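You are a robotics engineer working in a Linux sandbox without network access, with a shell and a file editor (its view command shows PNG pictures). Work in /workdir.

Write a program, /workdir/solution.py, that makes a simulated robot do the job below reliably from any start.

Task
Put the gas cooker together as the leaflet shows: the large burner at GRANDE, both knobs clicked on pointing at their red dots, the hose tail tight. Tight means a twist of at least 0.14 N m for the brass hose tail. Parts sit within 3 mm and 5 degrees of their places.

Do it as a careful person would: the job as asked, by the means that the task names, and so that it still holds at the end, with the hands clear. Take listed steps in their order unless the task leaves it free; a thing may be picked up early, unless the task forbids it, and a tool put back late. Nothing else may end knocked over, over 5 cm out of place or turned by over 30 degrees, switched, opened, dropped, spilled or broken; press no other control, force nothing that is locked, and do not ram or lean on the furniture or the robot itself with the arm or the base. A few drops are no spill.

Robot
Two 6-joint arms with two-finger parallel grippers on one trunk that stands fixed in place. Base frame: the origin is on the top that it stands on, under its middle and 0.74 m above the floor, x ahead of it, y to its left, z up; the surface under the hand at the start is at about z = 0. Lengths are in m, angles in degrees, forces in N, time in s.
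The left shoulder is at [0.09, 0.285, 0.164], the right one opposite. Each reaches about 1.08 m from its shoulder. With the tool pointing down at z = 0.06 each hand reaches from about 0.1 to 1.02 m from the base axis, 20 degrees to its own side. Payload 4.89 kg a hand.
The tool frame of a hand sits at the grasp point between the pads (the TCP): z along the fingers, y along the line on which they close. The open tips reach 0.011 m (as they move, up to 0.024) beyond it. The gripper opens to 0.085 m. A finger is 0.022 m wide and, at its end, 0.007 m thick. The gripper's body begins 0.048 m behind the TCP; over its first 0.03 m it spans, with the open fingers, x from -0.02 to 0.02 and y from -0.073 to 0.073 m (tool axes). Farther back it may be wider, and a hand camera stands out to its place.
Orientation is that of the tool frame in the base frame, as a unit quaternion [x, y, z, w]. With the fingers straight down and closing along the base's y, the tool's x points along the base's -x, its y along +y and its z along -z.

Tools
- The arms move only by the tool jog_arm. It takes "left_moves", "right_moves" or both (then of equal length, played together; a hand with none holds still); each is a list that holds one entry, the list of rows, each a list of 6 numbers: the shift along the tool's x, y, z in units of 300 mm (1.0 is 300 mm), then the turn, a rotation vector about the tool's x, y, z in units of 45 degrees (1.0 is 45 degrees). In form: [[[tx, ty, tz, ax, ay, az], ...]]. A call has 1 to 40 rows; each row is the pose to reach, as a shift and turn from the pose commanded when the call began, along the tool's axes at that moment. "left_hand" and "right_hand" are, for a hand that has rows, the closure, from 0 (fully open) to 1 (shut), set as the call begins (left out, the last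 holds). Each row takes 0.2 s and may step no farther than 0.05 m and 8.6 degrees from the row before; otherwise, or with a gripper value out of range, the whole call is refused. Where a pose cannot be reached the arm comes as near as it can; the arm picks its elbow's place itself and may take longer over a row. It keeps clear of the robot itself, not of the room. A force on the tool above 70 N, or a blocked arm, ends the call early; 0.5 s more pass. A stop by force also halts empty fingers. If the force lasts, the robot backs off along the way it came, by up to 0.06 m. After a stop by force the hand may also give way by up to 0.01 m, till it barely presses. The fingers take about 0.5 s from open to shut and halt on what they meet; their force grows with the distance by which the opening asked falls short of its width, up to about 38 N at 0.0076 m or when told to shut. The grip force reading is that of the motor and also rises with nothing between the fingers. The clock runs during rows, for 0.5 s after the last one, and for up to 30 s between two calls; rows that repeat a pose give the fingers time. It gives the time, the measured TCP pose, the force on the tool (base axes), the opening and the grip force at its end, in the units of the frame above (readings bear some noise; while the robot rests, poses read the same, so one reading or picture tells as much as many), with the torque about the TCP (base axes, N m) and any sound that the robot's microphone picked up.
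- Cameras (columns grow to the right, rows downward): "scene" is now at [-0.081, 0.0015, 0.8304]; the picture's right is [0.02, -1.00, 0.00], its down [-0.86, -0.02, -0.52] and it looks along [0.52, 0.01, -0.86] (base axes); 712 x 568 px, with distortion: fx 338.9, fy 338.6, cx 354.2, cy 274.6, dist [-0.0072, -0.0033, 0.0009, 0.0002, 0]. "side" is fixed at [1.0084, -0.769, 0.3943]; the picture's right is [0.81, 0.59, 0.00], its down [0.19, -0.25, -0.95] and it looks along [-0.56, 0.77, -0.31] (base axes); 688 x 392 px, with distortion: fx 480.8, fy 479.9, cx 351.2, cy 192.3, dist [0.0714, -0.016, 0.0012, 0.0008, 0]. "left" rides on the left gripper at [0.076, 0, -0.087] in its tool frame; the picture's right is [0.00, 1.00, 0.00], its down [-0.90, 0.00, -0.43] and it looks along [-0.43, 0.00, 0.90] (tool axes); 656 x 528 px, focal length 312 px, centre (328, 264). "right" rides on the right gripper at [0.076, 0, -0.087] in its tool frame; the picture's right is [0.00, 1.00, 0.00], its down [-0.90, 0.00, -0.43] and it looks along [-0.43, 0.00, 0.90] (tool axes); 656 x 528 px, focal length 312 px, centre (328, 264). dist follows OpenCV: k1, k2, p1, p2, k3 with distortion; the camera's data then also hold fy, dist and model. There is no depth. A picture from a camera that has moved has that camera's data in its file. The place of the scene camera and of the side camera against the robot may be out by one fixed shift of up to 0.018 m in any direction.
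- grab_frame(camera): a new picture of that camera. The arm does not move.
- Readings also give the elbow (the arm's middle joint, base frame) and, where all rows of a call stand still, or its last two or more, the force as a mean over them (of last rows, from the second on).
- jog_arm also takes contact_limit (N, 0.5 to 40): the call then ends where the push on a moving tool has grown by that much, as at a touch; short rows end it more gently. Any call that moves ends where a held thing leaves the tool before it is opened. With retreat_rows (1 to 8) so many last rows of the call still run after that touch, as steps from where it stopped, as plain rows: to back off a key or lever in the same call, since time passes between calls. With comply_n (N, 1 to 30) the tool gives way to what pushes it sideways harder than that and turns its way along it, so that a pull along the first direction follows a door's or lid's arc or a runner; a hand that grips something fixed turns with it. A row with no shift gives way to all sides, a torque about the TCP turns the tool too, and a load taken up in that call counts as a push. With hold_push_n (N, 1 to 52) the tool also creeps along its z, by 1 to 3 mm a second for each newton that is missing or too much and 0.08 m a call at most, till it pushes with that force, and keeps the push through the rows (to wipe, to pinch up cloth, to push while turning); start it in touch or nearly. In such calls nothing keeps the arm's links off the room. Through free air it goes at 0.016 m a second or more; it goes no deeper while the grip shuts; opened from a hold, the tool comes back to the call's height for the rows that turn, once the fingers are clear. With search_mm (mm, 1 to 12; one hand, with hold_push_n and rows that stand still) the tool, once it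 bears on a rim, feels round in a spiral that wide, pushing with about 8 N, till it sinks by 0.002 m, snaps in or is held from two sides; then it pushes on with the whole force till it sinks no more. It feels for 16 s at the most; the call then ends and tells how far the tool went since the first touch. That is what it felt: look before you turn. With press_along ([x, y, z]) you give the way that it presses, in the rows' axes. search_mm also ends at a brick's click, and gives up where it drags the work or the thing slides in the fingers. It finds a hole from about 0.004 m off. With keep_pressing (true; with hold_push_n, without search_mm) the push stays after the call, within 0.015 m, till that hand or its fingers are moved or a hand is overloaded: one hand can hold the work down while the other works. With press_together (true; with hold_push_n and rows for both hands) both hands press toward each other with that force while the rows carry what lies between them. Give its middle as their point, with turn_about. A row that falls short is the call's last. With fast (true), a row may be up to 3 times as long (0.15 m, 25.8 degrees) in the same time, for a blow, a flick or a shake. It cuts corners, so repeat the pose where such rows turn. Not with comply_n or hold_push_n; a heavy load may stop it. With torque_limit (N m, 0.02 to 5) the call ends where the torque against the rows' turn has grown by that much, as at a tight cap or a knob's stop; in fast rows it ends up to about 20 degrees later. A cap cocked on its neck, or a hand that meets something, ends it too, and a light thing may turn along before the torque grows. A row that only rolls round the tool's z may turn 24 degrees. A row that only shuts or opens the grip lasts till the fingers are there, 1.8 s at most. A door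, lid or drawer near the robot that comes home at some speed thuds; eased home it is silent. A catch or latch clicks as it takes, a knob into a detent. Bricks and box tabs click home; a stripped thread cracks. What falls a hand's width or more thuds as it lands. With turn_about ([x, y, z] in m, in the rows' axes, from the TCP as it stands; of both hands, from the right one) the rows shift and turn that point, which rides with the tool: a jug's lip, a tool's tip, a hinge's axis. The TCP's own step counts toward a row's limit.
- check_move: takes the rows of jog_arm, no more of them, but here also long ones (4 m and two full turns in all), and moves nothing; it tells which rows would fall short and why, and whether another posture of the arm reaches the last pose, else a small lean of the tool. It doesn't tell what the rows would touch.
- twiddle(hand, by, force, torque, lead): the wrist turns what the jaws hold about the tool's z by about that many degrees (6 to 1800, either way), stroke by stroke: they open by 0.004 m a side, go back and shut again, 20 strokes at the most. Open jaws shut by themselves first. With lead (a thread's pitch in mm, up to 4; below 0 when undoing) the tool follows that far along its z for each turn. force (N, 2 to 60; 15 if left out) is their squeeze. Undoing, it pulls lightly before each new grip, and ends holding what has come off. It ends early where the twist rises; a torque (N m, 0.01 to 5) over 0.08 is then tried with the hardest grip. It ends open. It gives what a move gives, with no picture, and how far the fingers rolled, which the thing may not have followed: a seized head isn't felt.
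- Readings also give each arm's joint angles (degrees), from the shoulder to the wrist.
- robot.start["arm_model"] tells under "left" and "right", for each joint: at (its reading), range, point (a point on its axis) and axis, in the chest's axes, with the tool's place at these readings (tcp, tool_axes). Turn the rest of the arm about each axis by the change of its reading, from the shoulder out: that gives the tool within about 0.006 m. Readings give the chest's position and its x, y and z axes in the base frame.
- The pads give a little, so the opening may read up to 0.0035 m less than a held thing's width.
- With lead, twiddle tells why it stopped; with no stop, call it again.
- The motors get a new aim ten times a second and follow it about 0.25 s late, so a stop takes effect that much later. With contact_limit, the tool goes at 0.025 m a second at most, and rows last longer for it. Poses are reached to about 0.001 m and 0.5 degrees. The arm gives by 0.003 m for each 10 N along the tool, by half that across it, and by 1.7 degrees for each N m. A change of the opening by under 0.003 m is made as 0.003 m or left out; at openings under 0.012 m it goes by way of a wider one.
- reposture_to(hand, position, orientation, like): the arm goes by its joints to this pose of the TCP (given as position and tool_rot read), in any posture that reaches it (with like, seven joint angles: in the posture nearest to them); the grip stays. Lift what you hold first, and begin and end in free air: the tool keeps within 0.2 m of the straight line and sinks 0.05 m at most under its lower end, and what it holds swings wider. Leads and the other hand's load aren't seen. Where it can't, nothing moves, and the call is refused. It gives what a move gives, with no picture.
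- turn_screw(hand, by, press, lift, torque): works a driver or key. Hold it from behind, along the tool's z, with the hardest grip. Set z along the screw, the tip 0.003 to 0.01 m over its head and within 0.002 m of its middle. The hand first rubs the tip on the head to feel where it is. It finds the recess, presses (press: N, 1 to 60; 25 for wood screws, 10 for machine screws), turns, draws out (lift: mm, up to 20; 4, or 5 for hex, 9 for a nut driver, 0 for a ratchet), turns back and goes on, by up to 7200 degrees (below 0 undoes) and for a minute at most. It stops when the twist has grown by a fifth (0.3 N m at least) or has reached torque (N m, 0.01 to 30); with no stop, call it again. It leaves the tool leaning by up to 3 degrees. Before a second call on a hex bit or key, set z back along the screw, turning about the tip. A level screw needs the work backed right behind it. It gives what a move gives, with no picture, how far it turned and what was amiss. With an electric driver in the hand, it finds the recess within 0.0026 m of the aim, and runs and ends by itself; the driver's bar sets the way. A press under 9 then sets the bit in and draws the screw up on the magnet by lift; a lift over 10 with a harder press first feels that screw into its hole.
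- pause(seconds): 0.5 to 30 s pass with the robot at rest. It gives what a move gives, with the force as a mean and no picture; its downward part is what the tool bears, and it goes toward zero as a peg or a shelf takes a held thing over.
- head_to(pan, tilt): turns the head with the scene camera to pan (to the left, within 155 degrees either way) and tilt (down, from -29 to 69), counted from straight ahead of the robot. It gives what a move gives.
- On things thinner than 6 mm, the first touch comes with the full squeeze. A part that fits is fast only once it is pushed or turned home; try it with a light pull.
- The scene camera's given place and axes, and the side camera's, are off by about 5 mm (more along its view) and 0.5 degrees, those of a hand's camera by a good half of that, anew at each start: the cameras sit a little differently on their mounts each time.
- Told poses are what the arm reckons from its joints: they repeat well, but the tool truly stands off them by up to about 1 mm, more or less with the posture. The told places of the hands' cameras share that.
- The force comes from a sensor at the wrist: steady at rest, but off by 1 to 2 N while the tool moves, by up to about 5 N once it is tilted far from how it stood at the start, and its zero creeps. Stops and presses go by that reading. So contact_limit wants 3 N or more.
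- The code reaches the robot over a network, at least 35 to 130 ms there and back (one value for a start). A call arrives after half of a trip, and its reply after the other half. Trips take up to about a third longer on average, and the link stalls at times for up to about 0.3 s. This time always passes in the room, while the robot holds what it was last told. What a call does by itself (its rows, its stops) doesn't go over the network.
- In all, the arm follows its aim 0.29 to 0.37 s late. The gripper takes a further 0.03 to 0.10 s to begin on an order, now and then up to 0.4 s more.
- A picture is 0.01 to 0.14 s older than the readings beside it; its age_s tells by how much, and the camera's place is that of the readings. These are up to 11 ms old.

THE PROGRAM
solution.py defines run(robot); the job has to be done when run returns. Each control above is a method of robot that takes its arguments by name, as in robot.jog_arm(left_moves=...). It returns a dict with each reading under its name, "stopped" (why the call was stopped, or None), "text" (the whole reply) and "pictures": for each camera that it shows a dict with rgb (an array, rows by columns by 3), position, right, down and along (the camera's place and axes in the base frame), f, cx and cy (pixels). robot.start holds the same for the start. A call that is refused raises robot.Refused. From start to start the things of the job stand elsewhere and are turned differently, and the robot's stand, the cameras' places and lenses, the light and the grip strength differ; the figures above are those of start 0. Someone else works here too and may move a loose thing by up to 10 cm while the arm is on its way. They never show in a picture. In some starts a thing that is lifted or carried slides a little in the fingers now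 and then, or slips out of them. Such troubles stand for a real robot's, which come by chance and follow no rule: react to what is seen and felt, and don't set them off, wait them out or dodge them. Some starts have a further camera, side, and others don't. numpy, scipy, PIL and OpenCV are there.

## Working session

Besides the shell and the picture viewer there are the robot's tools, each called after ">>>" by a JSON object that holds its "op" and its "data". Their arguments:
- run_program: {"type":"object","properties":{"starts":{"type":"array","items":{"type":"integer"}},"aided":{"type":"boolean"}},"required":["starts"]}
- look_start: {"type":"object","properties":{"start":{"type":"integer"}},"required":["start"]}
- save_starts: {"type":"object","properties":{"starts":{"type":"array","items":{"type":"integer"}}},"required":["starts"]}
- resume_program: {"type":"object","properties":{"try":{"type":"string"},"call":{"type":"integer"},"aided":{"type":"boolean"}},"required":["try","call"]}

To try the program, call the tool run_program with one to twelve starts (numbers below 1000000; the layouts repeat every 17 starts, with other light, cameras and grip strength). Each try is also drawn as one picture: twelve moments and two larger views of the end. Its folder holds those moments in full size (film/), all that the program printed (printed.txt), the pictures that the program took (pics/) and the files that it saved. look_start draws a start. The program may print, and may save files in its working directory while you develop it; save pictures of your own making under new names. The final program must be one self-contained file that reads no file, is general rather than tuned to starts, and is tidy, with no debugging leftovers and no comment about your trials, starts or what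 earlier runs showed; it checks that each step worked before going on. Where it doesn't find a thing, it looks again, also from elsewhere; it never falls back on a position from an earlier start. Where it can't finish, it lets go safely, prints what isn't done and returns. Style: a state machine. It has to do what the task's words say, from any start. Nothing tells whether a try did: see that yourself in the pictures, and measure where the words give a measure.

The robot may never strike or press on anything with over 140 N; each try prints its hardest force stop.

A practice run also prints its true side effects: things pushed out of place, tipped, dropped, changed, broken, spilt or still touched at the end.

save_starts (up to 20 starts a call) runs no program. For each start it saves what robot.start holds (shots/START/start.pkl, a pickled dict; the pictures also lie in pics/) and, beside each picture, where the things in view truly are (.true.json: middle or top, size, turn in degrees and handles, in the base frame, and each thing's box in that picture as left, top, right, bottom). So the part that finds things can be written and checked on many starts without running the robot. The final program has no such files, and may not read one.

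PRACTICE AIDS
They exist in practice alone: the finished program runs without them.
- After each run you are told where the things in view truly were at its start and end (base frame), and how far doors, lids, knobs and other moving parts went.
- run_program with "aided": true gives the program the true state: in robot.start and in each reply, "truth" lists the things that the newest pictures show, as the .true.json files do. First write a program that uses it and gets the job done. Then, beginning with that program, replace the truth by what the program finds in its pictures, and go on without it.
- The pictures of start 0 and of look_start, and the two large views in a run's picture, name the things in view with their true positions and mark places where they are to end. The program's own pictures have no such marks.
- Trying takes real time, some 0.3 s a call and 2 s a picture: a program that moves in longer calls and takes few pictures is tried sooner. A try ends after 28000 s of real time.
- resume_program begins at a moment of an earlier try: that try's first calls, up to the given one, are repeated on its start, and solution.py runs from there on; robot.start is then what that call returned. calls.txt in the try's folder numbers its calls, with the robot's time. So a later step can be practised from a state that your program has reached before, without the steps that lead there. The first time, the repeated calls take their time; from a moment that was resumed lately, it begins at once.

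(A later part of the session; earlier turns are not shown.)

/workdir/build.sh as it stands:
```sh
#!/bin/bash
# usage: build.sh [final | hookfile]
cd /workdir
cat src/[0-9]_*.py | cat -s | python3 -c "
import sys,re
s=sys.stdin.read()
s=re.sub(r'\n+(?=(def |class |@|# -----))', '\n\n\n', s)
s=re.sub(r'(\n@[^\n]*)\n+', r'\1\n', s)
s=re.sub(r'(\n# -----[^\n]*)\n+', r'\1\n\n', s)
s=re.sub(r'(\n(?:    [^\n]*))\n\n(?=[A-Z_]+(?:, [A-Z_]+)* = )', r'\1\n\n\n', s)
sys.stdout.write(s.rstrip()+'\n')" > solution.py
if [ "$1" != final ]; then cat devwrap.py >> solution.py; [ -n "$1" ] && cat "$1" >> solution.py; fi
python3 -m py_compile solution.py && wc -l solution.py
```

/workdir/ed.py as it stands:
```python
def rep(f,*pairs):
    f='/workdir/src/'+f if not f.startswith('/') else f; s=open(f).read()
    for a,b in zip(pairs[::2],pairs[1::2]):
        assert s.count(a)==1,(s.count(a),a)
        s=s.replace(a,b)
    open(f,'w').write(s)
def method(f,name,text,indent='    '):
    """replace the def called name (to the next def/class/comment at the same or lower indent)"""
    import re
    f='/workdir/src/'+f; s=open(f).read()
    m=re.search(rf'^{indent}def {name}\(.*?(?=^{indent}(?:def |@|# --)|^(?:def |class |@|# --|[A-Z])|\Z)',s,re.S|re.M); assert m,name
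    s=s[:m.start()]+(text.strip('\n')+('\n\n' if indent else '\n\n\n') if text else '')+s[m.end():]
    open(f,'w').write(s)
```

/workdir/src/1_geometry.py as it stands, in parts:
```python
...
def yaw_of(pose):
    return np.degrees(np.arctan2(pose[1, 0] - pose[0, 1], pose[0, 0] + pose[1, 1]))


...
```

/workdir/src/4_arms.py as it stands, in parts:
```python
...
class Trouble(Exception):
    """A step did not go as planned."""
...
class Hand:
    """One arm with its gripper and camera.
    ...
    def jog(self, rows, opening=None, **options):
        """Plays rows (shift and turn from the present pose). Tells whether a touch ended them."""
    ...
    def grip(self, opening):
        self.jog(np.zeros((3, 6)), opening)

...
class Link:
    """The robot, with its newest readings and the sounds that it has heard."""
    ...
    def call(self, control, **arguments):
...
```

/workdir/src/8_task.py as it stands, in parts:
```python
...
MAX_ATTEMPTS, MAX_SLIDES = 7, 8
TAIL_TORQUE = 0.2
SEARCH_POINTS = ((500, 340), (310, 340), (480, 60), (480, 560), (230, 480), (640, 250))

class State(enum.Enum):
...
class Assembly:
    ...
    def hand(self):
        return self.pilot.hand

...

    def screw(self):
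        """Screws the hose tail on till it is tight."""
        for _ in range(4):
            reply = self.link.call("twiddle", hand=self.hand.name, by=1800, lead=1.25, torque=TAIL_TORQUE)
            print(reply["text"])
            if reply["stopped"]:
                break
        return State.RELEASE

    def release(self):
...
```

View /workdir/view/a.png

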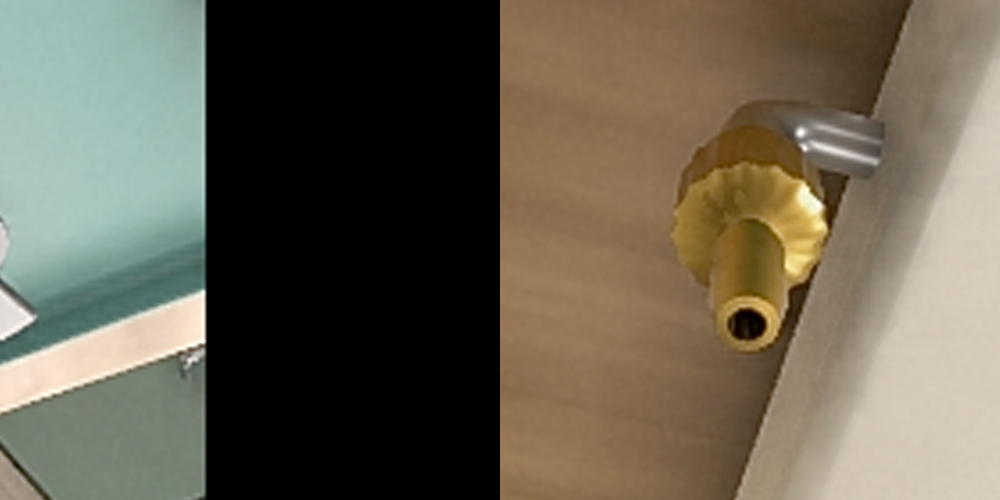

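```bash
cd /workdir && python3 - <<'E'
from ed import *
method('8_task.py','screw','''
    def screw(self):
        """Screws the hose tail on till it is tight."""
        for _ in range(5):
            reply = self.link.call("twiddle", hand=self.hand.name, by=1800, lead=TAIL_PITCH, torque=TAIL_TORQUE)
            if "rose to the torque asked for" in reply["text"]:
                return State.RELEASE
        raise Trouble("it does not get tight")
''')
rep('8_task.py','TAIL_TORQUE = 0.2\n','TAIL_TORQUE, TAIL_PITCH = 0.2, 1.25\n')
E
cat > hook_t2.py <<'E'
def run(robot):
    link=Link(robot); h=Hand(link,'left')
    h.grip(0)
    for k in range(28):
        h.jog([[0,0,0,0,0,1.5]]*3, torque_limit=3)
        r=link.reading; print(k, round(yaw_of(h.tool),1), r['left_wrist_torque'], r['left_force'], r['left_width'], r['stopped'], link.sounds)
        if abs(r['left_wrist_torque'][2])>1.2 or link.sounds: break
    h.grip(40)
E
./build.sh hook_t2.py
```

```text
1550 solution.py
```

>>> {"op": "resume_program", "data": {"try": "013_start1", "call": 69}}

```text
start 1: the program ran to its end; ended at 250 s after 30 calls; force stops 0; side effects: none; picture: runs/014_start1/film.png
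truly, at the start (base frame, m): gas cooker body middle [0.5, -0.044, 0.04], turned 89.0 degrees; steel drip dish middle [0.541, -0.385, 0.01], turned 81.0 degrees; large burner head middle [0.525, -0.285, 0.017], turned 90.0 degrees; large brass flame ring middle [0.443, -0.285, 0.012], turned 90.0 degrees; large black burner cap middle [0.251, -0.292, 0.007], turned 142.0 degrees; black pan support middle [0.405, -0.404, 0.031], turned 90.0 degrees; steel drip dish middle [0.563, 0.326, 0.01], turned 91.0 degrees; small burner head middle [0.51, 0.183, 0.016], turned -101.0 degrees; small brass flame ring middle [0.452, 0.208, 0.012], turned 91.0 degrees; small black burner cap middle [0.35, 0.209, 0.013], turned 75.0 degrees; black pan support middle [0.411, 0.326, 0.031], turned 91.0 degrees; black cooker knob middle [0.605, -0.28, 0.015], turned 70.0 degrees; black cooker knob middle [0.614, 0.207, 0.015], turned 111.0 degrees; brass hose tail middle [0.635, 0.266, 0.023], turned 91.0 degrees; small burner tray middle [0.493, 0.284, 0.007], turned 91.0 degrees; gas cooker leaflet middle [0.177, -0.012, 0.133], turned 87.0 degrees
truly, at the end (base frame, m): gas cooker body middle [0.499, -0.044, 0.04], turned 90.0 degrees; steel drip dish middle [0.541, -0.385, 0.01], turned 81.0 degrees; large burner head middle [0.525, -0.285, 0.017], turned 90.0 degrees; large brass flame ring middle [0.443, -0.285, 0.012], turned 90.0 degrees; large black burner cap middle [0.251, -0.292, 0.007], turned 142.0 degrees; black pan support middle [0.405, -0.404, 0.031], turned 90.0 degrees; steel drip dish middle [0.563, 0.326, 0.01], turned 91.0 degrees; small burner head middle [0.51, 0.183, 0.016], turned -101.0 degrees; small brass flame ring middle [0.452, 0.208, 0.012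], turned 91.0 degrees; small black burner cap middle [0.35, 0.209, 0.013], turned 75.0 degrees; black pan support middle [0.411, 0.326, 0.031], turned 91.0 degrees; black cooker knob middle [0.605, -0.28, 0.015], turned 70.0 degrees; black cooker knob middle [0.614, 0.207, 0.015], turned 111.0 degrees; brass hose tail middle [0.383, 0.087, 0.087], turned -32.0 degrees; gas cooker leaflet middle [0.177, -0.012, 0.133], turned 87.0 degrees; small burner tray middle [0.493, 0.284, 0.007], turned 91.0 degrees
0 -126.9 [-0.03, 0.02, 0.14] [0.1, 0.1, -0.6] 0.0224 None []
1 -90.0 [-0.04, -0.03, 0.04] [-0.1, 0.4, 0.3] 0.0224 None []
2 -106.3 [-0.06, -0.04, 0.15] [-0.2, 0.5, -0.2] 0.0224 None []
3 -90.0 [-0.09, -0.02, 0.15] [-0.2, 0.8, 0.5] 0.0224 None []
4 -106.3 [-0.06, 0.0, 0.15] [0.1, 0.3, 0.2] 0.0224 None []
5 -90.0 [-0.06, -0.04, 0.18] [-0.2, 0.6, -0.1] 0.0224 None []
6 -106.3 [-0.01, -0.03, 0.17] [0.0, 0.1, -0.2] 0.0224 None []
7 -90.0 [-0.02, -0.01, 0.17] [0.1, 0.1, -0.2] 0.0224 None []
8 -90.0 [-0.01, 0.0, 0.14] [0.2, 0.2, 0.1] 0.0228 None []
9 -90.0 [-0.01, 0.04, 0.16] [0.3, 0.2, -0.1] 0.0228 None []
10 -90.0 [-0.11, -0.05, 0.22] [-0.1, 0.9, -0.2] 0.0228 None []
11 -106.3 [-0.02, -0.01, 0.18] [0.1, 0.3, 0.2] 0.0228 None []
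12 -126.9 [-0.14, -0.05, 0.21] [-0.1, 0.9, 0.0] 0.0228 None []
13 -126.9 [-0.08, -0.07, 0.22] [-0.3, 0.4, 0.3] 0.0228 None []
14 -90.0 [-0.04, 0.0, 0.16] [0.0, 0.3, 0.0] 0.0228 None []
15 -106.3 [-0.03, -0.05, 0.23] [-0.1, 0.1, -0.1] 0.0228 None []
16 -106.3 [-0.03, 0.06, 0.27] [0.6, 0.0, -0.2] 0.0228 None []
17 -106.3 [-0.07, -0.03, 0.2] [0.1, 0.8, -0.4] 0.0228 None []
18 -102.7 [0.0, -0.04, 0.27] [-0.3, 0.2, 0.3] 0.0228 None []
19 -102.7 [-0.02, -0.06, 0.28] [-0.1, 0.3, -0.1] 0.0228 None []
20 -102.7 [-0.07, -0.04, 0.26] [0.1, 0.6, -0.3] 0.0224 None []
21 -102.7 [-0.01, -0.04, 0.3] [0.0, 0.2, -0.2] 0.0224 None []
22 -73.7 [-0.05, -0.04, 0.33] [-0.2, 0.3, -0.4] 0.0224 None []
23 -90.0 [-0.08, -0.07, 0.38] [0.0, 0.6, -0.3] 0.0224 None []
24 -77.3 [-0.03, 0.01, 0.36] [-0.2, 3.1, 0.4] 0.0224 None []
25 -102.7 [-0.05, -0.06, 0.37] [-0.4, -0.4, -0.2] 0.0228 None []
26 -90.0 [-0.02, 0.0, 0.36] [0.3, 0.3, -0.2] 0.0228 None []
27 -61.9 [-0.06, -0.06, 0.35] [-0.5, 0.2, -0.1] 0.0228 None []
```

```bash
cd /workdir && cat > hook_t2.py <<'E'
def run(robot):
    link=Link(robot); h=Hand(link,'left')
    def ty():
        r=robot.grab_frame(camera='left'); return [(t['yaw'],t['centre'][2]) for t in r['truth'] if 'tail' in t['name'] or 'body' in t['name']]
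    print(ty())
    r=link.call('twiddle',hand='left',by=1800,lead=1.25,torque=0.25); print(r['text'].split('\n')[-3:], ty())
    h.grip(0); print(ty())
    for k in range(22):
        h.jog([[0,0,0,0,0,2 if k<10 else 6]]*3)
        r=link.reading; print(k, r['left_joint angles'][6], r['left_wrist_torque'][2], r['left_width'], ty(), link.sounds)
        if abs(r['left_wrist_torque'][2])>1.5 or link.sounds: break
    h.grip(40)
E
./build.sh hook_t2.py
```

```text
1554 solution.py
```

>>> {"op": "resume_program", "data": {"try": "013_start1", "call": 68, "aided": true}}

```text
start 1: the program ran to its end; ended at 245 s after 50 calls; force stops 0; side effects: none; picture: runs/015_start1/film.png
truly, at the start (base frame, m): gas cooker body middle [0.5, -0.044, 0.04], turned 89.0 degrees; steel drip dish middle [0.541, -0.385, 0.01], turned 81.0 degrees; large burner head middle [0.525, -0.285, 0.017], turned 90.0 degrees; large brass flame ring middle [0.443, -0.285, 0.012], turned 90.0 degrees; large black burner cap middle [0.251, -0.292, 0.007], turned 142.0 degrees; black pan support middle [0.405, -0.404, 0.031], turned 90.0 degrees; steel drip dish middle [0.563, 0.326, 0.01], turned 91.0 degrees; small burner head middle [0.51, 0.183, 0.016], turned -101.0 degrees; small brass flame ring middle [0.452, 0.208, 0.012], turned 91.0 degrees; small black burner cap middle [0.35, 0.209, 0.013], turned 75.0 degrees; black pan support middle [0.411, 0.326, 0.031], turned 91.0 degrees; black cooker knob middle [0.605, -0.28, 0.015], turned 70.0 degrees; black cooker knob middle [0.614, 0.207, 0.015], turned 111.0 degrees; brass hose tail middle [0.635, 0.266, 0.023], turned 91.0 degrees; small burner tray middle [0.493, 0.284, 0.007], turned 91.0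 degrees; gas cooker leaflet middle [0.177, -0.012, 0.133], turned 87.0 degrees
truly, at the end (base frame, m): gas cooker body middle [0.499, -0.044, 0.04], turned 90.0 degrees; steel drip dish middle [0.541, -0.385, 0.01], turned 81.0 degrees; large burner head middle [0.525, -0.285, 0.017], turned 90.0 degrees; large brass flame ring middle [0.443, -0.285, 0.012], turned 90.0 degrees; large black burner cap middle [0.251, -0.292, 0.007], turned 142.0 degrees; black pan support middle [0.405, -0.404, 0.031], turned 90.0 degrees; steel drip dish middle [0.563, 0.326, 0.01], turned 91.0 degrees; small burner head middle [0.51, 0.183, 0.016], turned -101.0 degrees; small brass flame ring middle [0.452, 0.208, 0.012], turned 91.0 degrees; small black burner cap middle [0.35, 0.209, 0.013], turned 75.0 degrees; black pan support middle [0.411, 0.326, 0.031], turned 91.0 degrees; black cooker knob middle [0.605, -0.28, 0.015], turned 70.0 degrees; black cooker knob middle [0.614, 0.207, 0.015], turned 111.0 degrees; brass hose tail middle [0.383, 0.087, 0.087], turned -32.0 degrees; gas cooker leaflet middle [0.177, -0.012, 0.133], turned 87.0 degrees; small burner tray middle [0.493, 0.284, 0.007], turned 91.0 degrees
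[(90.0, 0.04), (91.0, 0.089)]
['fingers rolled: 486.0', 'strokes: 5', 'stopped: the twist at the wrist rose to the torque asked for'] [(90.0, 0.04), (-31.0, 0.087)]
[(90.0, 0.04), (-31.0, 0.087)]
0 -70.6 0.3 0.0228 [(90.0, 0.04), (-32.0, 0.087)] []
1 -72.3 0.29 0.0228 [(90.0, 0.04), (-32.0, 0.087)] []
2 -74.5 0.28 0.0228 [(90.0, 0.04), (-32.0, 0.087)] []
3 -76.5 0.28 0.0224 [(90.0, 0.04), (-32.0, 0.087)] []
4 -78.5 0.35 0.0224 [(90.0, 0.04), (-32.0, 0.087)] []
5 -80.3 0.37 0.0224 [(90.0, 0.04), (-32.0, 0.087)] []
6 -82.2 0.4 0.0224 [(90.0, 0.04), (-32.0, 0.087)] []
7 -84.3 0.4 0.0228 [(90.0, 0.04), (-32.0, 0.087)] []
8 -86.2 0.36 0.0228 [(90.0, 0.04), (-32.0, 0.087)] []
9 -88.5 0.33 0.0228 [(90.0, 0.04), (-32.0, 0.087)] []
10 -94.4 0.21 0.0228 [(90.0, 0.04), (-32.0, 0.087)] []
11 -100.8 0.09 0.0228 [(90.0, 0.04), (-32.0, 0.087)] []
12 -106.9 0.14 0.0224 [(90.0, 0.04), (-32.0, 0.087)] []
13 -112.8 0.17 0.0228 [(90.0, 0.04), (-32.0, 0.087)] []
14 -118.6 0.28 0.0228 [(90.0, 0.04), (-32.0, 0.087)] []
15 -124.4 0.37 0.0224 [(90.0, 0.04), (-32.0, 0.087)] []
16 -130.3 0.37 0.0228 [(90.0, 0.04), (-32.0, 0.087)] []
17 -136.3 0.27 0.0228 [(90.0, 0.04), (-32.0, 0.087)] []
18 -142.6 0.15 0.0228 [(90.0, 0.04), (-32.0, 0.087)] []
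19 -148.8 0.1 0.0224 [(90.0, 0.04), (-32.0, 0.087)] []
20 -154.8 0.17 0.0224 [(90.0, 0.04), (-32.0, 0.087)] []
21 -160.7 0.24 0.0228 [(90.0, 0.04), (-32.0, 0.087)] []
```

```bash
cd /workdir && python3 - <<'E'
from ed import *
method('8_task.py','screw','''
    def screw(self):
        """Screws the hose tail on till it is tight."""
        for torque in TAIL_TORQUES:
            reply = self.link.call("twiddle", hand=self.hand.name, by=1800, lead=TAIL_PITCH, torque=torque)
            if "rose to the torque asked for" in reply["text"]:
                return State.RELEASE
        raise Trouble("it does not get tight")
''')
rep('8_task.py','TAIL_TORQUE, TAIL_PITCH = 0.2, 1.25\n','TAIL_PITCH = 1.25\nTAIL_TORQUES = (0.25, 0.25, 0.25, 0.21, 0.18)  # N m; the lower ones are for a grip that slips\n')
E
./build.sh
```

```text
1543 solution.py
```

>>> {"op": "run_program", "data": {"starts": [1,0,2,3,4,5]}}

```text
start 1: the program ran to its end; ended at 651 s after 351 calls; force stops 0; side effects: none; picture: runs/016_start1/film.png
truly, at the start (base frame, m): gas cooker body middle [0.5, -0.044, 0.04], turned 89.0 degrees; steel drip dish middle [0.541, -0.385, 0.01], turned 81.0 degrees; large burner head middle [0.525, -0.285, 0.017], turned 90.0 degrees; large brass flame ring middle [0.443, -0.285, 0.012], turned 90.0 degrees; large black burner cap middle [0.251, -0.292, 0.007], turned 142.0 degrees; black pan support middle [0.405, -0.404, 0.031], turned 90.0 degrees; steel drip dish middle [0.563, 0.326, 0.01], turned 91.0 degrees; small burner head middle [0.51, 0.183, 0.016], turned -101.0 degrees; small brass flame ring middle [0.452, 0.208, 0.012], turned 91.0 degrees; small black burner cap middle [0.35, 0.209, 0.013], turned 75.0 degrees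; black pan support middle [0.411, 0.326, 0.031], turned 91.0 degrees; black cooker knob middle [0.605, -0.28, 0.015], turned 70.0 degrees; black cooker knob middle [0.614, 0.207, 0.015], turned 111.0 degrees; brass hose tail middle [0.635, 0.266, 0.023], turned 91.0 degrees; small burner tray middle [0.493, 0.284, 0.007], turned 91.0 degrees; gas cooker leaflet middle [0.177, -0.012, 0.133], turned 87.0 degrees
truly, at the end (base frame, m): gas cooker body middle [0.5, -0.044, 0.04], turned 89.0 degrees; steel drip dish middle [0.49, -0.131, 0.072], turned 111.0 degrees; large burner head middle [0.5, -0.124, 0.088], turned 137.0 degrees; large brass flame ring middle [0.508, -0.117, 0.096], turned 136.0 degrees; large black burner cap middle [0.513, -0.112, 0.1], turned -164.0 degrees; black pan support middle [0.489, -0.131, 0.093], turned 89.0 degrees; steel drip dish middle [0.491, 0.044, 0.072], turned 61.0 degrees; small burner head middle [0.492, 0.044, 0.079], turned -133.0 degrees; small brass flame ring middle [0.492, 0.044, 0.092], turned 61.0 degrees; small black burner cap middle [0.491, 0.044, 0.1], turned 75.0 degrees; black pan support middle [0.491, 0.044, 0.093], turned 89.0 degrees; black cooker knob middle [0.598, -0.09, 0.079], turned 90.0 degrees; black cooker knob middle [0.599, 0.0, 0.079], turned 90.0 degrees; brass hose tail middle [0.384, 0.087, 0.087], turned 61.0 degrees
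truly, parts that move: brown mailer left inner wall turns from 90 (shut) to 0 (open) degrees: 0 at the start, 0 to 0 on the way, 0 at the end
the large burner's pan support: it is not seen in the fingers
the large burner's pan support: it is not where it was seen
the small burner's knob: it has been moved
The cooker is put together.

start 0: the program ran to its end; ended at 135 s after 82 calls; force stops 0; side effects: none; picture: runs/016_start0/film.png
truly, at the start (base frame, m): gas cooker body middle [0.502, -0.023, 0.04], turned 93.0 degrees; steel drip dish middle [0.573, -0.389, 0.01], turned 93.0 degrees; large burner head middle [0.535, -0.276, 0.017], turned 93.0 degrees; large brass flame ring middle [0.453, -0.28, 0.012], turned 93.0 degrees; large black burner cap middle [0.258, -0.308, 0.007], turned -151.0 degrees; black pan support middle [0.422, -0.401, 0.031], turned 93.0 degrees; steel drip dish middle [0.557, 0.34, 0.01], turned 90.0 degrees; small burner head middle [0.504, 0.243, 0.016], turned -57.0 degrees; small brass flame ring middle [0.443, 0.225, 0.012], turned 90.0 degrees; small black burner cap middle [0.302, 0.229, 0.009], turned 156.0 degrees; black pan support middle [0.405, 0.344, 0.031], turned 90.0 degrees; black cooker knob middle [0.615, -0.266, 0.015], turned 73.0 degrees; black cooker knob middle [0.605, 0.22, 0.015], turned 110.0 degrees; brass hose tail middle [0.627, 0.278, 0.023], turned 90.0 degrees; small burner tray middle [0.485, 0.3, 0.007], turned 90.0 degrees; gas cooker leaflet middle [0.182, -0.032, 0.133], turned 85.0 degrees
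truly, at the end (base frame, m): gas cooker body middle [0.502, -0.023, 0.04], turned 93.0 degrees; steel drip dish middle [0.573, -0.389, 0.01], turned 93.0 degrees; large burner head middle [0.535, -0.276, 0.017], turned 93.0 degrees; large brass flame ring middle [0.453, -0.28, 0.012], turned 93.0 degrees; large black burner cap middle [0.258, -0.308, 0.007], turned -151.0 degrees; black pan support middle [0.422, -0.401, 0.031], turned 93.0 degrees; steel drip dish middle [0.557, 0.34, 0.01], turned 90.0 degrees; small burner head middle [0.504, 0.243, 0.016], turned -57.0 degrees; small brass flame ring middle [0.443, 0.225, 0.012], turned 90.0 degrees; small black burner cap middle [0.45, -0.026, 0.073], turned 129.0 degrees; black pan support middle [0.405, 0.344, 0.031], turned 90.0 degrees; black cooker knob middle [0.615, -0.266, 0.015], turned 73.0 degrees; black cooker knob middle [0.605, 0.22, 0.015], turned 110.0 degrees; brass hose tail middle [0.627, 0.278, 0.023], turned 90.0 degrees
the large burner's drip dish: stopped in row 5 (right hand): the arm was blocked (forearm on something outside); the commanded pose is now the measured one
the large burner's drip dish: stopped in row 2 (right hand): the arm was blocked (forearm on something outside); the commanded pose is now the measured one
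the large burner's drip dish: stopped in row 2 (right hand): the arm was blocked (forearm on something outside); the commanded pose is now the measured one
the large burner's drip dish: stopped in row 2 (right hand): the arm was blocked (forearm on something outside); the commanded pose is now the measured one
the large burner's drip dish: stopped in row 2 (right hand): the arm was blocked (forearm on something outside); the commanded pose is now the measured one
the large burner's drip dish: stopped in row 2 (right hand): the arm was blocked (forearm on something outside); the commanded pose is now the measured one
the large burner's drip dish: stopped in row 2 (right hand): the arm was blocked (forearm on something outside); the commanded pose is now the measured one
the large burner's drip dish: stopped in row 2 (right hand): the arm was blocked (forearm on something outside); the commanded pose is now the measured one
Not done: the large burner's drip dish, the small burner's drip dish, the small burner head, the large burner head, the large flame ring, the small flame ring, the small burner cap, the large burner cap, the large burner's pan support, the small burner's pan support, the large burner's knob, the small burner's knob, the hose tail

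start 2: the program ran to its end; ended at 783 s after 461 calls; force stops 0; side effects: none; picture: runs/016_start2/film.png
truly, at the start (base frame, m): gas cooker body middle [0.468, -0.04, 0.04], turned 92.0 degrees; steel drip dish middle [0.569, -0.417, 0.01], turned 58.0 degrees; large burner head middle [0.525, -0.285, 0.017], turned 90.0 degrees; large brass flame ring middle [0.443, -0.285, 0.012], turned 90.0 degrees; large black burner cap middle [0.363, -0.285, 0.012], turned 90.0 degrees; black pan support middle [0.405, -0.404, 0.031], turned 90.0 degrees; steel drip dish middle [0.557, 0.34, 0.01], turned 90.0 degrees; small burner head middle [0.545, 0.234, 0.016], turned -155.0 degrees; small brass flame ring middle [0.42, 0.246, 0.012], turned -171.0 degrees; small black burner cap middle [0.334, 0.225, 0.013], turned -10.0 degrees; black pan support middle [0.405, 0.344, 0.031], turned 90.0 degrees; black cooker knob middle [0.605, -0.28, 0.015], turned 70.0 degrees; black cooker knob middle [0.605, 0.22, 0.015], turned 110.0 degrees; brass hose tail middle [0.627, 0.278, 0.023], turned 90.0 degrees; small burner tray middle [0.485, 0.3, 0.007], turned 90.0 degrees; large burner tray middle [0.485, -0.36, 0.007], turned 90.0 degrees
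truly, at the end (base frame, m): gas cooker body middle [0.464, -0.036, 0.04], turned 92.0 degrees; steel drip dish middle [0.458, -0.124, 0.072], turned 95.0 degrees; large burner head middle [0.458, -0.124, 0.079], turned 122.0 degrees; large brass flame ring middle [0.456, -0.124, 0.092], turned 122.0 degrees; large black burner cap middle [0.456, -0.124, 0.1], turned 91.0 degrees; black pan support middle [0.459, -0.125, 0.093], turned 94.0 degrees; steel drip dish middle [0.451, 0.051, 0.072], turned 65.0 degrees; small burner head middle [0.45, 0.051, 0.079], turned 178.0 degrees; small brass flame ring middle [0.45, 0.051, 0.092], turned 162.0 degrees; small black burner cap middle [0.449, 0.051, 0.1], turned -37.0 degrees; black pan support middle [0.452, 0.051, 0.093], turned 93.0 degrees; black cooker knob middle [0.564, -0.077, 0.079], turned 92.0 degrees; black cooker knob middle [0.56, 0.013, 0.079], turned 93.0 degrees; brass hose tail middle [0.341, 0.089, 0.087], turned 62.0 degrees
truly, parts that move: brown mailer left inner wall turns from 90 (shut) to 0 (open) degrees: 0 at the start, 0 to 0 on the way, 0 at the end
the small burner cap: the fingers met something
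the hose tail: it does not sit in its place
the hose tail: it is not seen in the fingers
the hose tail: it is not where it was seen
the hose tail: it is not where it was seen
the hose tail: it is not where it was seen
the hose tail: it has been moved
the hose tail: it is not where it was seen
the hose tail: it is not where it was seen
Not done: the hose tail

start 3: the program ran to its end; ended at 109 s after 61 calls; force stops 0; side effects: none; picture: runs/016_start3/film.png
truly, at the start (base frame, m): gas cooker body middle [0.457, -0.033, 0.04], turned -85.0 degrees; steel drip dish middle [0.557, -0.4, 0.01], turned 90.0 degrees; large burner head middle [0.525, -0.285, 0.017], turned 90.0 degrees; large brass flame ring middle [0.443, -0.285, 0.012], turned 90.0 degrees; large black burner cap middle [0.363, -0.285, 0.012], turned 90.0 degrees; black pan support middle [0.405, -0.404, 0.031], turned 90.0 degrees; steel drip dish middle [0.557, 0.34, 0.01], turned 90.0 degrees; small burner head middle [0.501, 0.199, 0.016], turned -8.0 degrees; small brass flame ring middle [0.443, 0.225, 0.012], turned 90.0 degrees; small black burner cap middle [0.306, 0.255, 0.009], turned -87.0 degrees; black pan support middle [0.405, 0.344, 0.031], turned 90.0 degrees; black cooker knob middle [0.605, -0.28, 0.015], turned 70.0 degrees; black cooker knob middle [0.605, 0.22, 0.015], turned 110.0 degrees; brass hose tail middle [0.627, 0.278, 0.023], turned 90.0 degrees; small burner tray middle [0.485, 0.3, 0.007], turned 90.0 degrees; large burner tray middle [0.485, -0.36, 0.007], turned 90.0 degrees
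truly, at the end (base frame, m): gas cooker body middle [0.457, -0.033, 0.04], turned -85.0 degrees; steel drip dish middle [0.557, -0.4, 0.01], turned 90.0 degrees; large burner head middle [0.525, -0.285, 0.017], turned 90.0 degrees; large brass flame ring middle [0.443, -0.285, 0.012], turned 90.0 degrees; large black burner cap middle [0.363, -0.285, 0.012], turned 90.0 degrees; black pan support middle [0.405, -0.404, 0.031], turned 90.0 degrees; steel drip dish middle [0.557, 0.34, 0.01], turned 90.0 degrees; small burner head middle [0.501, 0.199, 0.016], turned -8.0 degrees; small brass flame ring middle [0.443, 0.225, 0.012], turned 90.0 degrees; small black burner cap middle [0.306, 0.255, 0.009], turned -87.0 degrees; black pan support middle [0.405, 0.344, 0.031], turned 90.0 degrees; black cooker knob middle [0.605, -0.28, 0.015], turned 70.0 degrees; black cooker knob middle [0.605, 0.22, 0.015], turned 110.0 degrees; brass hose tail middle [0.627, 0.278, 0.023], turned 90.0 degrees; gas cooker leaflet middle [0.195, -0.036, 0.133], turned 88.0 degrees
the large burner's drip dish: stopped in row 11 (right hand): the arm was blocked; the commanded pose is now the measured one
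the large burner's drip dish: stopped in row 3 (right hand): the arm was blocked (upper arm on something outside); the commanded pose is now the measured one
the large burner's drip dish: stopped in row 2 (right hand): the arm was blocked; the commanded pose is now the measured one
the large burner's drip dish: stopped in row 2 (right hand): the arm was blocked (upper arm on something outside); the commanded pose is now the measured one
the large burner's drip dish: stopped in row 2 (right hand): the arm was blocked (upper arm on something outside); the commanded pose is now the measured one
the large burner's drip dish: stopped in row 2 (right hand): the arm was blocked; the commanded pose is now the measured one
the large burner's drip dish: stopped in row 2 (right hand): the arm was blocked (upper arm on something outside); the commanded pose is now the measured one
the large burner's drip dish: stopped in row 2 (right hand): the arm was blocked (upper arm on something outside); the commanded pose is now the measured one
while leaving: stopped in row 7 (right hand): the arm was blocked; the commanded pose is now the measured one
Not done: the large burner's drip dish, the small burner's drip dish, the small burner head, the large burner head, the large flame ring, the small flame ring, the small burner cap, the large burner cap, the large burner's pan support, the small burner's pan support, the large burner's knob, the small burner's knob, the hose tail

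start 4: the program ran to its end; ended at 133 s after 82 calls; force stops 0; side effects: none; picture: runs/016_start4/film.png
truly, at the start (base frame, m): gas cooker body middle [0.508, -0.081, 0.04], turned 3.0 degrees; steel drip dish middle [0.562, -0.497, 0.01], turned 91.0 degrees; large burner head middle [0.527, -0.383, 0.017], turned 91.0 degrees; large brass flame ring middle [0.446, -0.385, 0.012], turned 91.0 degrees; large black burner cap middle [0.247, -0.429, 0.007], turned 43.0 degrees; black pan support middle [0.41, -0.505, 0.031], turned 91.0 degrees; steel drip dish middle [0.568, 0.233, 0.01], turned 91.0 degrees; small burner head middle [0.538, 0.118, 0.017], turned 91.0 degrees; small brass flame ring middle [0.456, 0.116, 0.012], turned 91.0 degrees; small black burner cap middle [0.279, 0.139, 0.007], turned 23.0 degrees; black pan support middle [0.416, 0.235, 0.031], turned 91.0 degrees; black cooker knob middle [0.607, -0.376, 0.015], turned 71.0 degrees; black cooker knob middle [0.618, 0.114, 0.015], turned 111.0 degrees; brass hose tail middle [0.639, 0.172, 0.023], turned 91.0 degrees; small burner tray middle [0.496, 0.192, 0.007], turned 91.0 degrees; large burner tray middle [0.489, -0.459, 0.007], turned 91.0 degrees
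truly, at the end (base frame, m): gas cooker body middle [0.508, -0.081, 0.04], turned 3.0 degrees; steel drip dish middle [0.562, -0.497, 0.01], turned 91.0 degrees; large burner head middle [0.527, -0.383, 0.017], turned 91.0 degrees; large brass flame ring middle [0.446, -0.385, 0.012], turned 91.0 degrees; large black burner cap middle [0.247, -0.429, 0.007], turned 43.0 degrees; black pan support middle [0.41, -0.505, 0.031], turned 91.0 degrees; steel drip dish middle [0.568, 0.233, 0.01], turned 91.0 degrees; small burner head middle [0.538, 0.118, 0.017], turned 91.0 degrees; small brass flame ring middle [0.456, 0.116, 0.012], turned 91.0 degrees; small black burner cap middle [0.505, -0.028, 0.073], turned 27.0 degrees; black pan support middle [0.416, 0.235, 0.031], turned 91.0 degrees; black cooker knob middle [0.607, -0.376, 0.015], turned 71.0 degrees; black cooker knob middle [0.618, 0.114, 0.015], turned 111.0 degrees; brass hose tail middle [0.639, 0.172, 0.023], turned 91.0 degrees; gas cooker leaflet middle [0.203, -0.124, 0.133], turned 91.0 degrees
the large burner's drip dish: stopped in row 9 (right hand): the arm was blocked (forearm on something outside); the commanded pose is now the measured one
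the large burner's drip dish: stopped in row 2 (right hand): the arm was blocked (forearm on something outside); the commanded pose is now the measured one
the large burner's drip dish: stopped in row 2 (right hand): the arm was blocked (forearm on something outside); the commanded pose is now the measured one
the large burner's drip dish: stopped in row 2 (right hand): the arm was blocked (forearm on something outside); the commanded pose is now the measured one
the large burner's drip dish: stopped in row 2 (right hand): the arm was blocked (forearm on something outside); the commanded pose is now the measured one
the large burner's drip dish: stopped in row 2 (right hand): the arm was blocked (forearm on something outside); the commanded pose is now the measured one
the large burner's drip dish: stopped in row 2 (right hand): the arm was blocked (forearm on something outside); the commanded pose is now the measured one
the large burner's drip dish: stopped in row 2 (right hand): the arm was blocked (forearm on something outside); the commanded pose is now the measured one
Not done: the large burner's drip dish, the small burner's drip dish, the small burner head, the large burner head, the large flame ring, the small flame ring, the small burner cap, the large burner cap, the large burner's pan support, the small burner's pan support, the large burner's knob, the small burner's knob, the hose tail

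start 5: the program ran to its end; ended at 96 s after 58 calls; force stops 0; side effects: none; picture: runs/016_start5/film.png
truly, at the start (base frame, m): gas cooker body middle [0.466, -0.024, 0.04], turned 87.0 degrees; steel drip dish middle [0.557, -0.4, 0.01], turned 90.0 degrees; large burner head middle [0.525, -0.285, 0.017], turned 90.0 degrees; large brass flame ring middle [0.423, -0.288, 0.012], turned -99.0 degrees; large black burner cap middle [0.303, -0.296, 0.01], turned 108.0 degrees; black pan support middle [0.405, -0.404, 0.031], turned 90.0 degrees; steel drip dish middle [0.557, 0.34, 0.01], turned 90.0 degrees; small burner head middle [0.525, 0.225, 0.017], turned 90.0 degrees; small brass flame ring middle [0.443, 0.225, 0.012], turned 90.0 degrees; small black burner cap middle [0.363, 0.225, 0.012], turned 90.0 degrees; black pan support middle [0.405, 0.344, 0.031], turned 90.0 degrees; black cooker knob middle [0.605, -0.28, 0.015], turned 70.0 degrees; black cooker knob middle [0.605, 0.22, 0.015], turned 110.0 degrees; brass hose tail middle [0.627, 0.278, 0.023], turned 90.0 degrees; small burner tray middle [0.485, 0.3, 0.007], turned 90.0 degrees; large burner tray middle [0.485, -0.36, 0.007], turned 90.0 degrees
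truly, at the end (base frame, m): gas cooker body middle [0.466, -0.024, 0.04], turned 87.0 degrees; steel drip dish middle [0.557, -0.4, 0.01], turned 90.0 degrees; large burner head middle [0.525, -0.285, 0.017], turned 90.0 degrees; large brass flame ring middle [0.423, -0.288, 0.012], turned -99.0 degrees; large black burner cap middle [0.303, -0.296, 0.01], turned 108.0 degrees; black pan support middle [0.405, -0.404, 0.031], turned 90.0 degrees; steel drip dish middle [0.557, 0.34, 0.01], turned 90.0 degrees; small burner head middle [0.525, 0.225, 0.017], turned 90.0 degrees; small brass flame ring middle [0.443, 0.225, 0.012], turned 90.0 degrees; small black burner cap middle [0.363, 0.225, 0.012], turned 90.0 degrees; black pan support middle [0.405, 0.344, 0.031], turned 90.0 degrees; black cooker knob middle [0.605, -0.28, 0.015], turned 70.0 degrees; black cooker knob middle [0.605, 0.22, 0.015], turned 110.0 degrees; brass hose tail middle [0.627, 0.278, 0.023], turned 90.0 degrees; gas cooker leaflet middle [0.189, -0.025, 0.133], turned 89.0 degrees; large burner tray middle [0.485, -0.36, 0.007], turned 90.0 degrees
the large burner's drip dish: stopped in row 8 (right hand): the arm was blocked; the commanded pose is now the measured one
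the large burner's drip dish: stopped in row 2 (right hand): the arm was blocked (forearm on something outside); the commanded pose is now the measured one
the large burner's drip dish: stopped in row 2 (right hand): the arm was blocked (forearm on something outside); the commanded pose is now the measured one
the large burner's drip dish: stopped in row 2 (right hand): the arm was blocked (forearm on something outside); the commanded pose is now the measured one
the large burner's drip dish: stopped in row 2 (right hand): the arm was blocked (forearm on something outside); the commanded pose is now the measured one
the large burner's drip dish: stopped in row 3 (right hand): the arm was blocked (upper arm on something outside); the commanded pose is now the measured one
the large burner's drip dish: stopped in row 2 (right hand): the arm was blocked (upper arm on something outside); the commanded pose is now the measured one
the large burner's drip dish: stopped in row 2 (right hand): the arm was blocked (upper arm on something outside); the commanded pose is now the measured one
while leaving: stopped in row 4 (right hand): the arm was blocked (forearm on something outside); the commanded pose is now the measured one
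Not done: the large burner's drip dish, the small burner's drip dish, the small burner head, the large burner head, the large flame ring, the small flame ring, the small burner cap, the large burner cap, the large burner's pan support, the small burner's pan support, the large burner's knob, the small burner's knob, the hose tail
```

```bash
cd /workdir; for k in 0 3 4 5; do echo == $k; grep -m1 -B6 -A3 "blocked" runs/016_start$k/log.txt | cut -c1-260; done; ls runs/016_start3/film
```

```text
== 0
     fit cooker 0.56 v1 (519.2,-22.1,-0.0) y93.4 t0.0 moved [-0.2 -0.  -0.  -0.  -0.  -0. ]
     fit  0.80 v1 (450.0,-25.5,66.0) y-26.8 t0.4 moved [ 0.8  1.1 -0.7 -0.  -0.3 -0. ]
  misfit [ 97.4 -27.    0.4   0. ]
NEXT the small burner cap cpu 13
SLIDE the large burner's drip dish cpu 14
   #73 t114 jog l n13 {'left_hand': 0.0} [244.1 248.5 490.8] F [1.2, -0.1, -0.1] Tz 0.0 w 85.3 pan 10.9 j7 10.9 
   #74 t115 jog r n12 {'right_hand': 0.6} [ 231.7 -228.6  454.3] F [0.4, 0.2, 0.7] Tz -0.04 w 34.4 pan 22.4 j7 7.9 ['the right forearm leant on something, up to 109 N', 'stopped in row 5 (right hand): the arm was blocked (forearm on something outside); the com
  TROUBLE stopped in row 5 (right hand): the arm was blocked (forearm on something outside); the commanded pose is now the measured one
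RECOVER the large burner's drip dish cpu 15
NEXT the large burner's drip dish cpu 15
== 3
   the small burner's knob (605.3,219.1,3.1) y109.3 t0.4
   the hose tail (627.6,277.1,3.0) y-0.0 t0.2
  mount [-0.91, 2.7, -2.81, 0.1, -0.16, 0.24] [204.9 191.2 172.6]
  mount [-0.87, 1.38, -1.55, -0.22, -0.15, 0.32] [213.8 201.  183. ]
NEXT  cpu 11
SLIDE the large burner's drip dish cpu 12
   #53 t87 jog r n12 {'right_hand': 0.6} [ 229.3 -112.1  311.1] F [0.6, -0.2, -0.2] Tz 0.0 w 33.9 pan 54.9 j7 -18.0 ['the right upper arm leant on something, up to 124 N', 'stopped in row 11 (right hand): the arm was blocked; the commanded pose is now the meas
  TROUBLE stopped in row 11 (right hand): the arm was blocked; the commanded pose is now the measured one
RECOVER the large burner's drip dish cpu 13
NEXT the large burner's drip dish cpu 13
== 4
     fit  0.84 v1 (504.3,-28.7,65.5) y3.6 t0.4 moved [-0.2  0.2 -0.2  0.3 -0.2 -0. ]
  misfit [ 97.9 -27.5   0.4   0. ]
NEXT the small burner cap cpu 13
SLIDE the large burner's drip dish cpu 15
   #72 t111 jog l n13 {'left_hand': 0.0} [245.9 249.  491.5] F [0.2, -0.3, 1.1] Tz 0.0 w 85.1 pan 10.9 j7 11.0 
   #73 t112 jog l n1  [245.4 250.1 490.2] F [0.2, -0.2, 0.5] Tz 0.0 w 85.1 pan 10.1 j7 9.7 
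   #74 t114 jog r n12 {'right_hand': 0.6} [ 183.8 -222.3  389.5] F [-0.3, 0.1, 0.1] Tz -0.02 w 34.0 pan 39.5 j7 -10.2 ['the right forearm leant on something, up to 123 N', 'stopped in row 9 (right hand): the arm was blocked (forearm on something outside); the 
  TROUBLE stopped in row 9 (right hand): the arm was blocked (forearm on something outside); the commanded pose is now the measured one
RECOVER the large burner's drip dish cpu 15
NEXT the large burner's drip dish cpu 15
== 5
   the small burner's knob (605.4,220.1,2.9) y107.3 t1.4
   the hose tail (627.9,278.0,2.7) y-0.0 t0.5
  mount [0.43, 0.84, -0.18, 0.28, 0.34, -0.07] [238.8 228.4 209.1]
  mount [-0.27, -0.45, -6.17, 0.02, -0.08, 0.03] [223.5 213.1 195.7]
NEXT  cpu 10
SLIDE the large burner's drip dish cpu 11
   #50 t74 jog r n13 {'right_hand': 0.6} [ 266.4 -199.2  292.9] F [0.4, -0.1, -1.7] Tz -0.02 w 34.6 pan 33.9 j7 -10.4 ['the right forearm leant on something, up to 62 N', 'stopped in row 8 (right hand): the arm was blocked; the commanded pose is now the measur
  TROUBLE stopped in row 8 (right hand): the arm was blocked; the commanded pose is now the measured one
RECOVER the large burner's drip dish cpu 12
NEXT the large burner's drip dish cpu 12
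00_0s.png
01_10s.png
02_16s.png
03_29s.png
04_35s.png
05_50s.png
06_59s.png
07_75s.png
08_87s.png
09_98s.png
10_104s.png
11_109s.png
```

View /workdir/runs/016_start3/film.png

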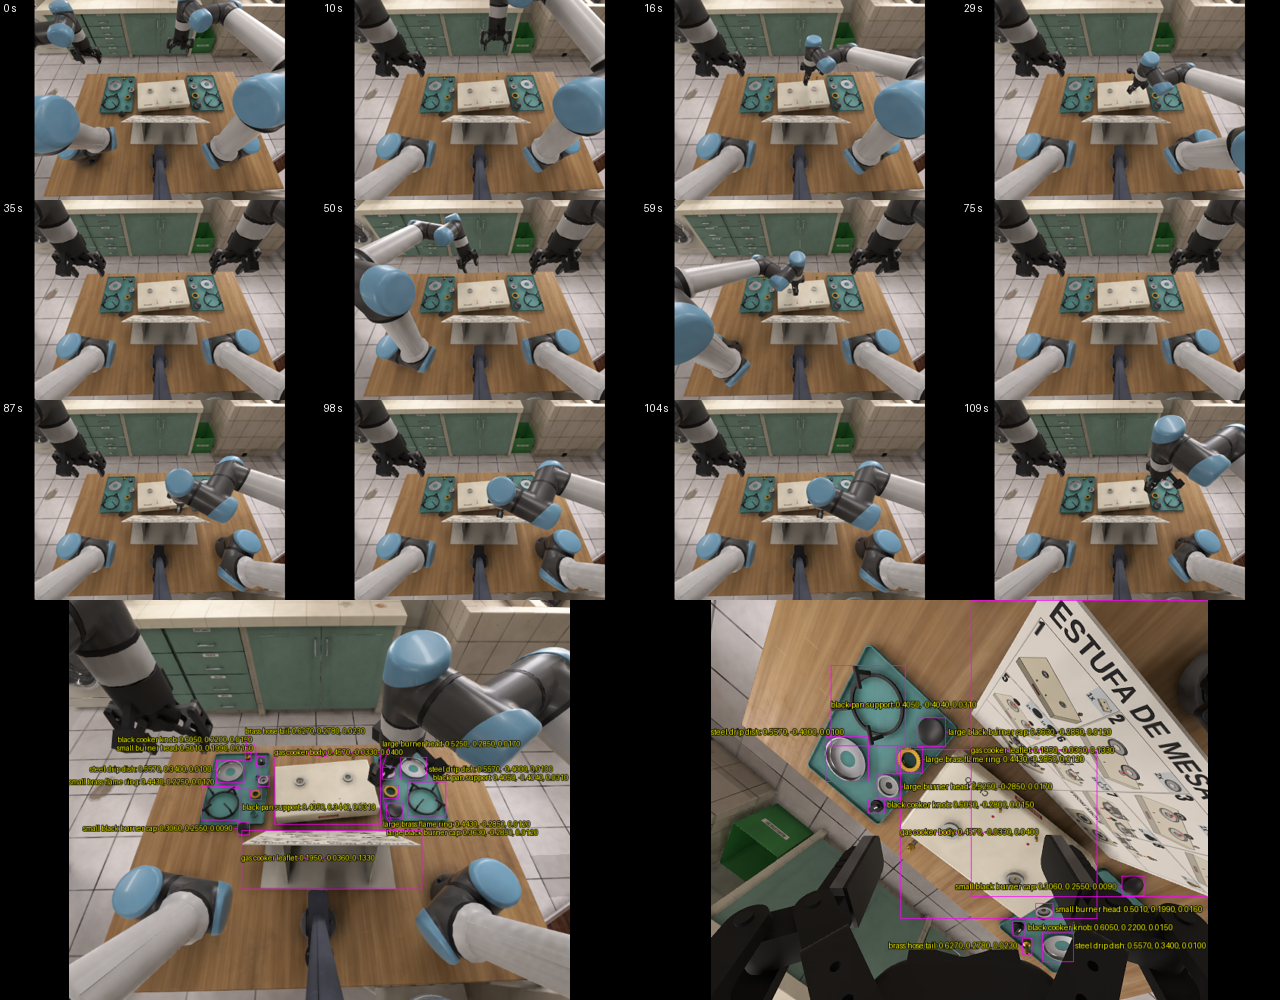

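```bash
cd /workdir && cat > hook_room.py <<'E'
def run(robot):
    ims=[]
    for pan,tilt in ((-90,10),(-150,10),(90,10),(150,10)):
        robot.head_to(pan=pan,tilt=tilt)
        p=robot.grab_frame(camera='scene')['pictures']['scene']; ims.append(p['rgb'][:,:,::-1])
        pickle.dump(p,open(f'room{pan}.pkl','wb'))
    cv2.imwrite('room.png',np.vstack([np.hstack(ims[:2]),np.hstack(ims[2:])]))
E
./build.sh hook_room.py; for k in 0 3 4 5; do grep "blocked" runs/016_start$k/log.txt | grep "#" | cut -c1-175 | head -3; done; grep -A40 -m1 "^SLIDE" runs/016_start2/log.txt | cut -c1-200 | head -24
```

```text
1550 solution.py
   #74 t115 jog r n12 {'right_hand': 0.6} [ 231.7 -228.6  454.3] F [0.4, 0.2, 0.7] Tz -0.04 w 34.4 pan 22.4 j7 7.9 ['the right forearm leant on something, up to 109 N', 'stopp
   #75 t118 jog r n10 {'right_hand': 0.6} [ 232.3 -228.8  454.1] F [0.2, 0.6, 0.7] Tz -0.03 w 34.4 pan 22.4 j7 7.9 ['the right forearm leant on something, up to 60 N', 'stoppe
   #76 t121 jog r n10 {'right_hand': 0.6} [ 232.8 -229.   453.7] F [0.1, 0.3, 0.5] Tz -0.02 w 34.4 pan 22.4 j7 7.8 ['the right forearm leant on something, up to 64 N', 'stoppe
   #53 t87 jog r n12 {'right_hand': 0.6} [ 229.3 -112.1  311.1] F [0.6, -0.2, -0.2] Tz 0.0 w 33.9 pan 54.9 j7 -18.0 ['the right upper arm leant on something, up to 124 N', 'st
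   #54 t90 jog r n3 {'right_hand': 0.6} [ 216.5 -114.   308.8] F [0.5, 0.2, -0.2] Tz -0.02 w 33.9 pan 57.0 j7 -17.7 ['the right upper arm leant on something, up to 88 N', 'sto
   #55 t92 jog r n3 {'right_hand': 0.6} [ 215.1 -114.1  307.8] F [0.9, 0.0, 0.1] Tz -0.02 w 33.9 pan 57.2 j7 -17.5 ['the right upper arm leant on something, up to 47 N', 'stop
   #74 t114 jog r n12 {'right_hand': 0.6} [ 183.8 -222.3  389.5] F [-0.3, 0.1, 0.1] Tz -0.02 w 34.0 pan 39.5 j7 -10.2 ['the right forearm leant on something, up to 123 N', 'st
   #75 t116 jog r n6 {'right_hand': 0.6} [ 184.8 -222.4  387.8] F [-0.3, 0.1, 0.1] Tz -0.01 w 34.0 pan 39.5 j7 -10.5 ['the right forearm leant on something, up to 80 N', 'stop
   #76 t119 jog r n6 {'right_hand': 0.6} [ 185.3 -222.9  386.8] F [0.2, 0.2, 0.0] Tz -0.02 w 34.0 pan 39.5 j7 -10.7 ['the right forearm leant on something, up to 51 N', 'stopp
   #50 t74 jog r n13 {'right_hand': 0.6} [ 266.4 -199.2  292.9] F [0.4, -0.1, -1.7] Tz -0.02 w 34.6 pan 33.9 j7 -10.4 ['the right forearm leant on something, up to 62 N', 'sto
   #51 t77 jog r n7 {'right_hand': 0.6} [ 264.1 -196.8  292.3] F [0.2, 0.2, -1.7] Tz -0.01 w 34.6 pan 34.7 j7 -10.5 ['the right forearm leant on something, up to 41 N', 'stopp
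   #52 t80 jog r n6 {'right_hand': 0.6} [ 262.9 -196.1  291.6] F [0.6, 0.3, -1.6] Tz -0.02 w 34.6 pan 35.1 j7 -10.5 ['the right forearm leant on something, up to 42 N', 'stopp
SLIDE the small burner's drip dish cpu 14
   #77 t117 jog r n12 {'right_hand': 0.0} [ 246.  -250.5  489.9] F [-0.6, 0.3, 0.2] Tz 0.0 w 85.2 pan 9.8 j7 9.7 
   #78 t120 jog l n12 {'left_hand': 0.6} [ 85.6 193.2 302.6] F [-0.2, -1.2, 1.3] Tz 0.1 w 34.3 pan 80.2 j7 -5.0 
   #79 t123 jog l n10 {'contact_limit': 4} [108.4 194.8 264.2] F [-0.1, -1.4, 1.5] Tz 0.12 w 34.3 pan 74.1 j7 -11.9 
   #80 t125 jog l n3 {'left_hand': 1.0} [108.3 194.8 264.6] F [0.4, -1.5, 2.4] Tz 0.07 w 2.9 pan 74.2 j7 -12.0 
   #81 t128 jog l n14 {'contact_limit': 8} [107.8 136.2 264.6] F [-0.7, -1.8, 1.5] Tz -0.1 w 2.9 pan 77.7 j7 -8.0 ["stopped in row 14 (left hand): the force on the tool changed by as much as was asked
   #82 t130 jog l n3 {'left_hand': 0.6} [108.9 137.4 263.5] F [-0.6, -1.4, 1.8] Tz 0.12 w 34.0 pan 77.4 j7 -8.2 
   #83 t131 jog l n3  [ 86.  134.8 302.5] F [0.4, -1.3, 1.1] Tz 0.11 w 34.0 pan 82.2 j7 -2.8 
   #84 t132 jog l n1  [ 86.1 134.3 320.1] F [-0.1, -0.9, 0.9] Tz 0.07 w 34.0 pan 82.1 j7 -2.8 
   #85 t136 jog l n12 {'left_hand': 0.0} [508.1  29.5 415.5] F [-0.5, -0.3, 0.4] Tz -0.01 w 84.8 pan 26.1 j7 25.7 
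   #86 t137 jog l n1  [507.8  29.3 415.6] F [-0.2, -0.4, 0.5] Tz -0.01 w 84.8 pan 26.2 j7 25.7 
   #87 look 21
     fit cooker 0.57 v1 (486.3,-40.3,0.0) y92.3 t0.0 moved [-0.2  1.7  0.   0.   0.  -1.4]
     fit  0.98 v1 (271.6,21.8,-0.0) y5.5 t0.0 moved [-2.2  2.  -0.  -0.  -0.  -0.5]
NEXT the small burner's drip dish cpu 15
FIND the small burner's drip dish cpu 15
   #88 t140 jog l n11 {'left_hand': 0.0} [608.3 311.1 114.1] F [-0.3, 0.1, 0.4] Tz 0.0 w 84.8 pan -0.3 j7 -29.9 
   #89 t141 jog l n1  [608.3 311.  114. ] F [-0.1, 0.2, 0.5] Tz 0.01 w 84.8 pan -0.3 j7 -29.8 
   #90 look 22
     fit  0.77 v1 (557.1,339.4,3.7) y-0.0 t3.1 moved [ 0.3  0.   0.4 -2.  -1.6  0. ]
APPROACH the small burner's drip dish cpu 16
     grip cost 0.8 own 0.0 lean 0 yaw -0 open 20 cpu 0.1
   #91 t144 jog l n5 {'left_hand': 0.76} [556.6 290.5  80.3] F [-0.2, -0.6, 0.7] Tz 0.02 w 20.4 pan -1.7 j7 -1.7 
   #92 look 23
```

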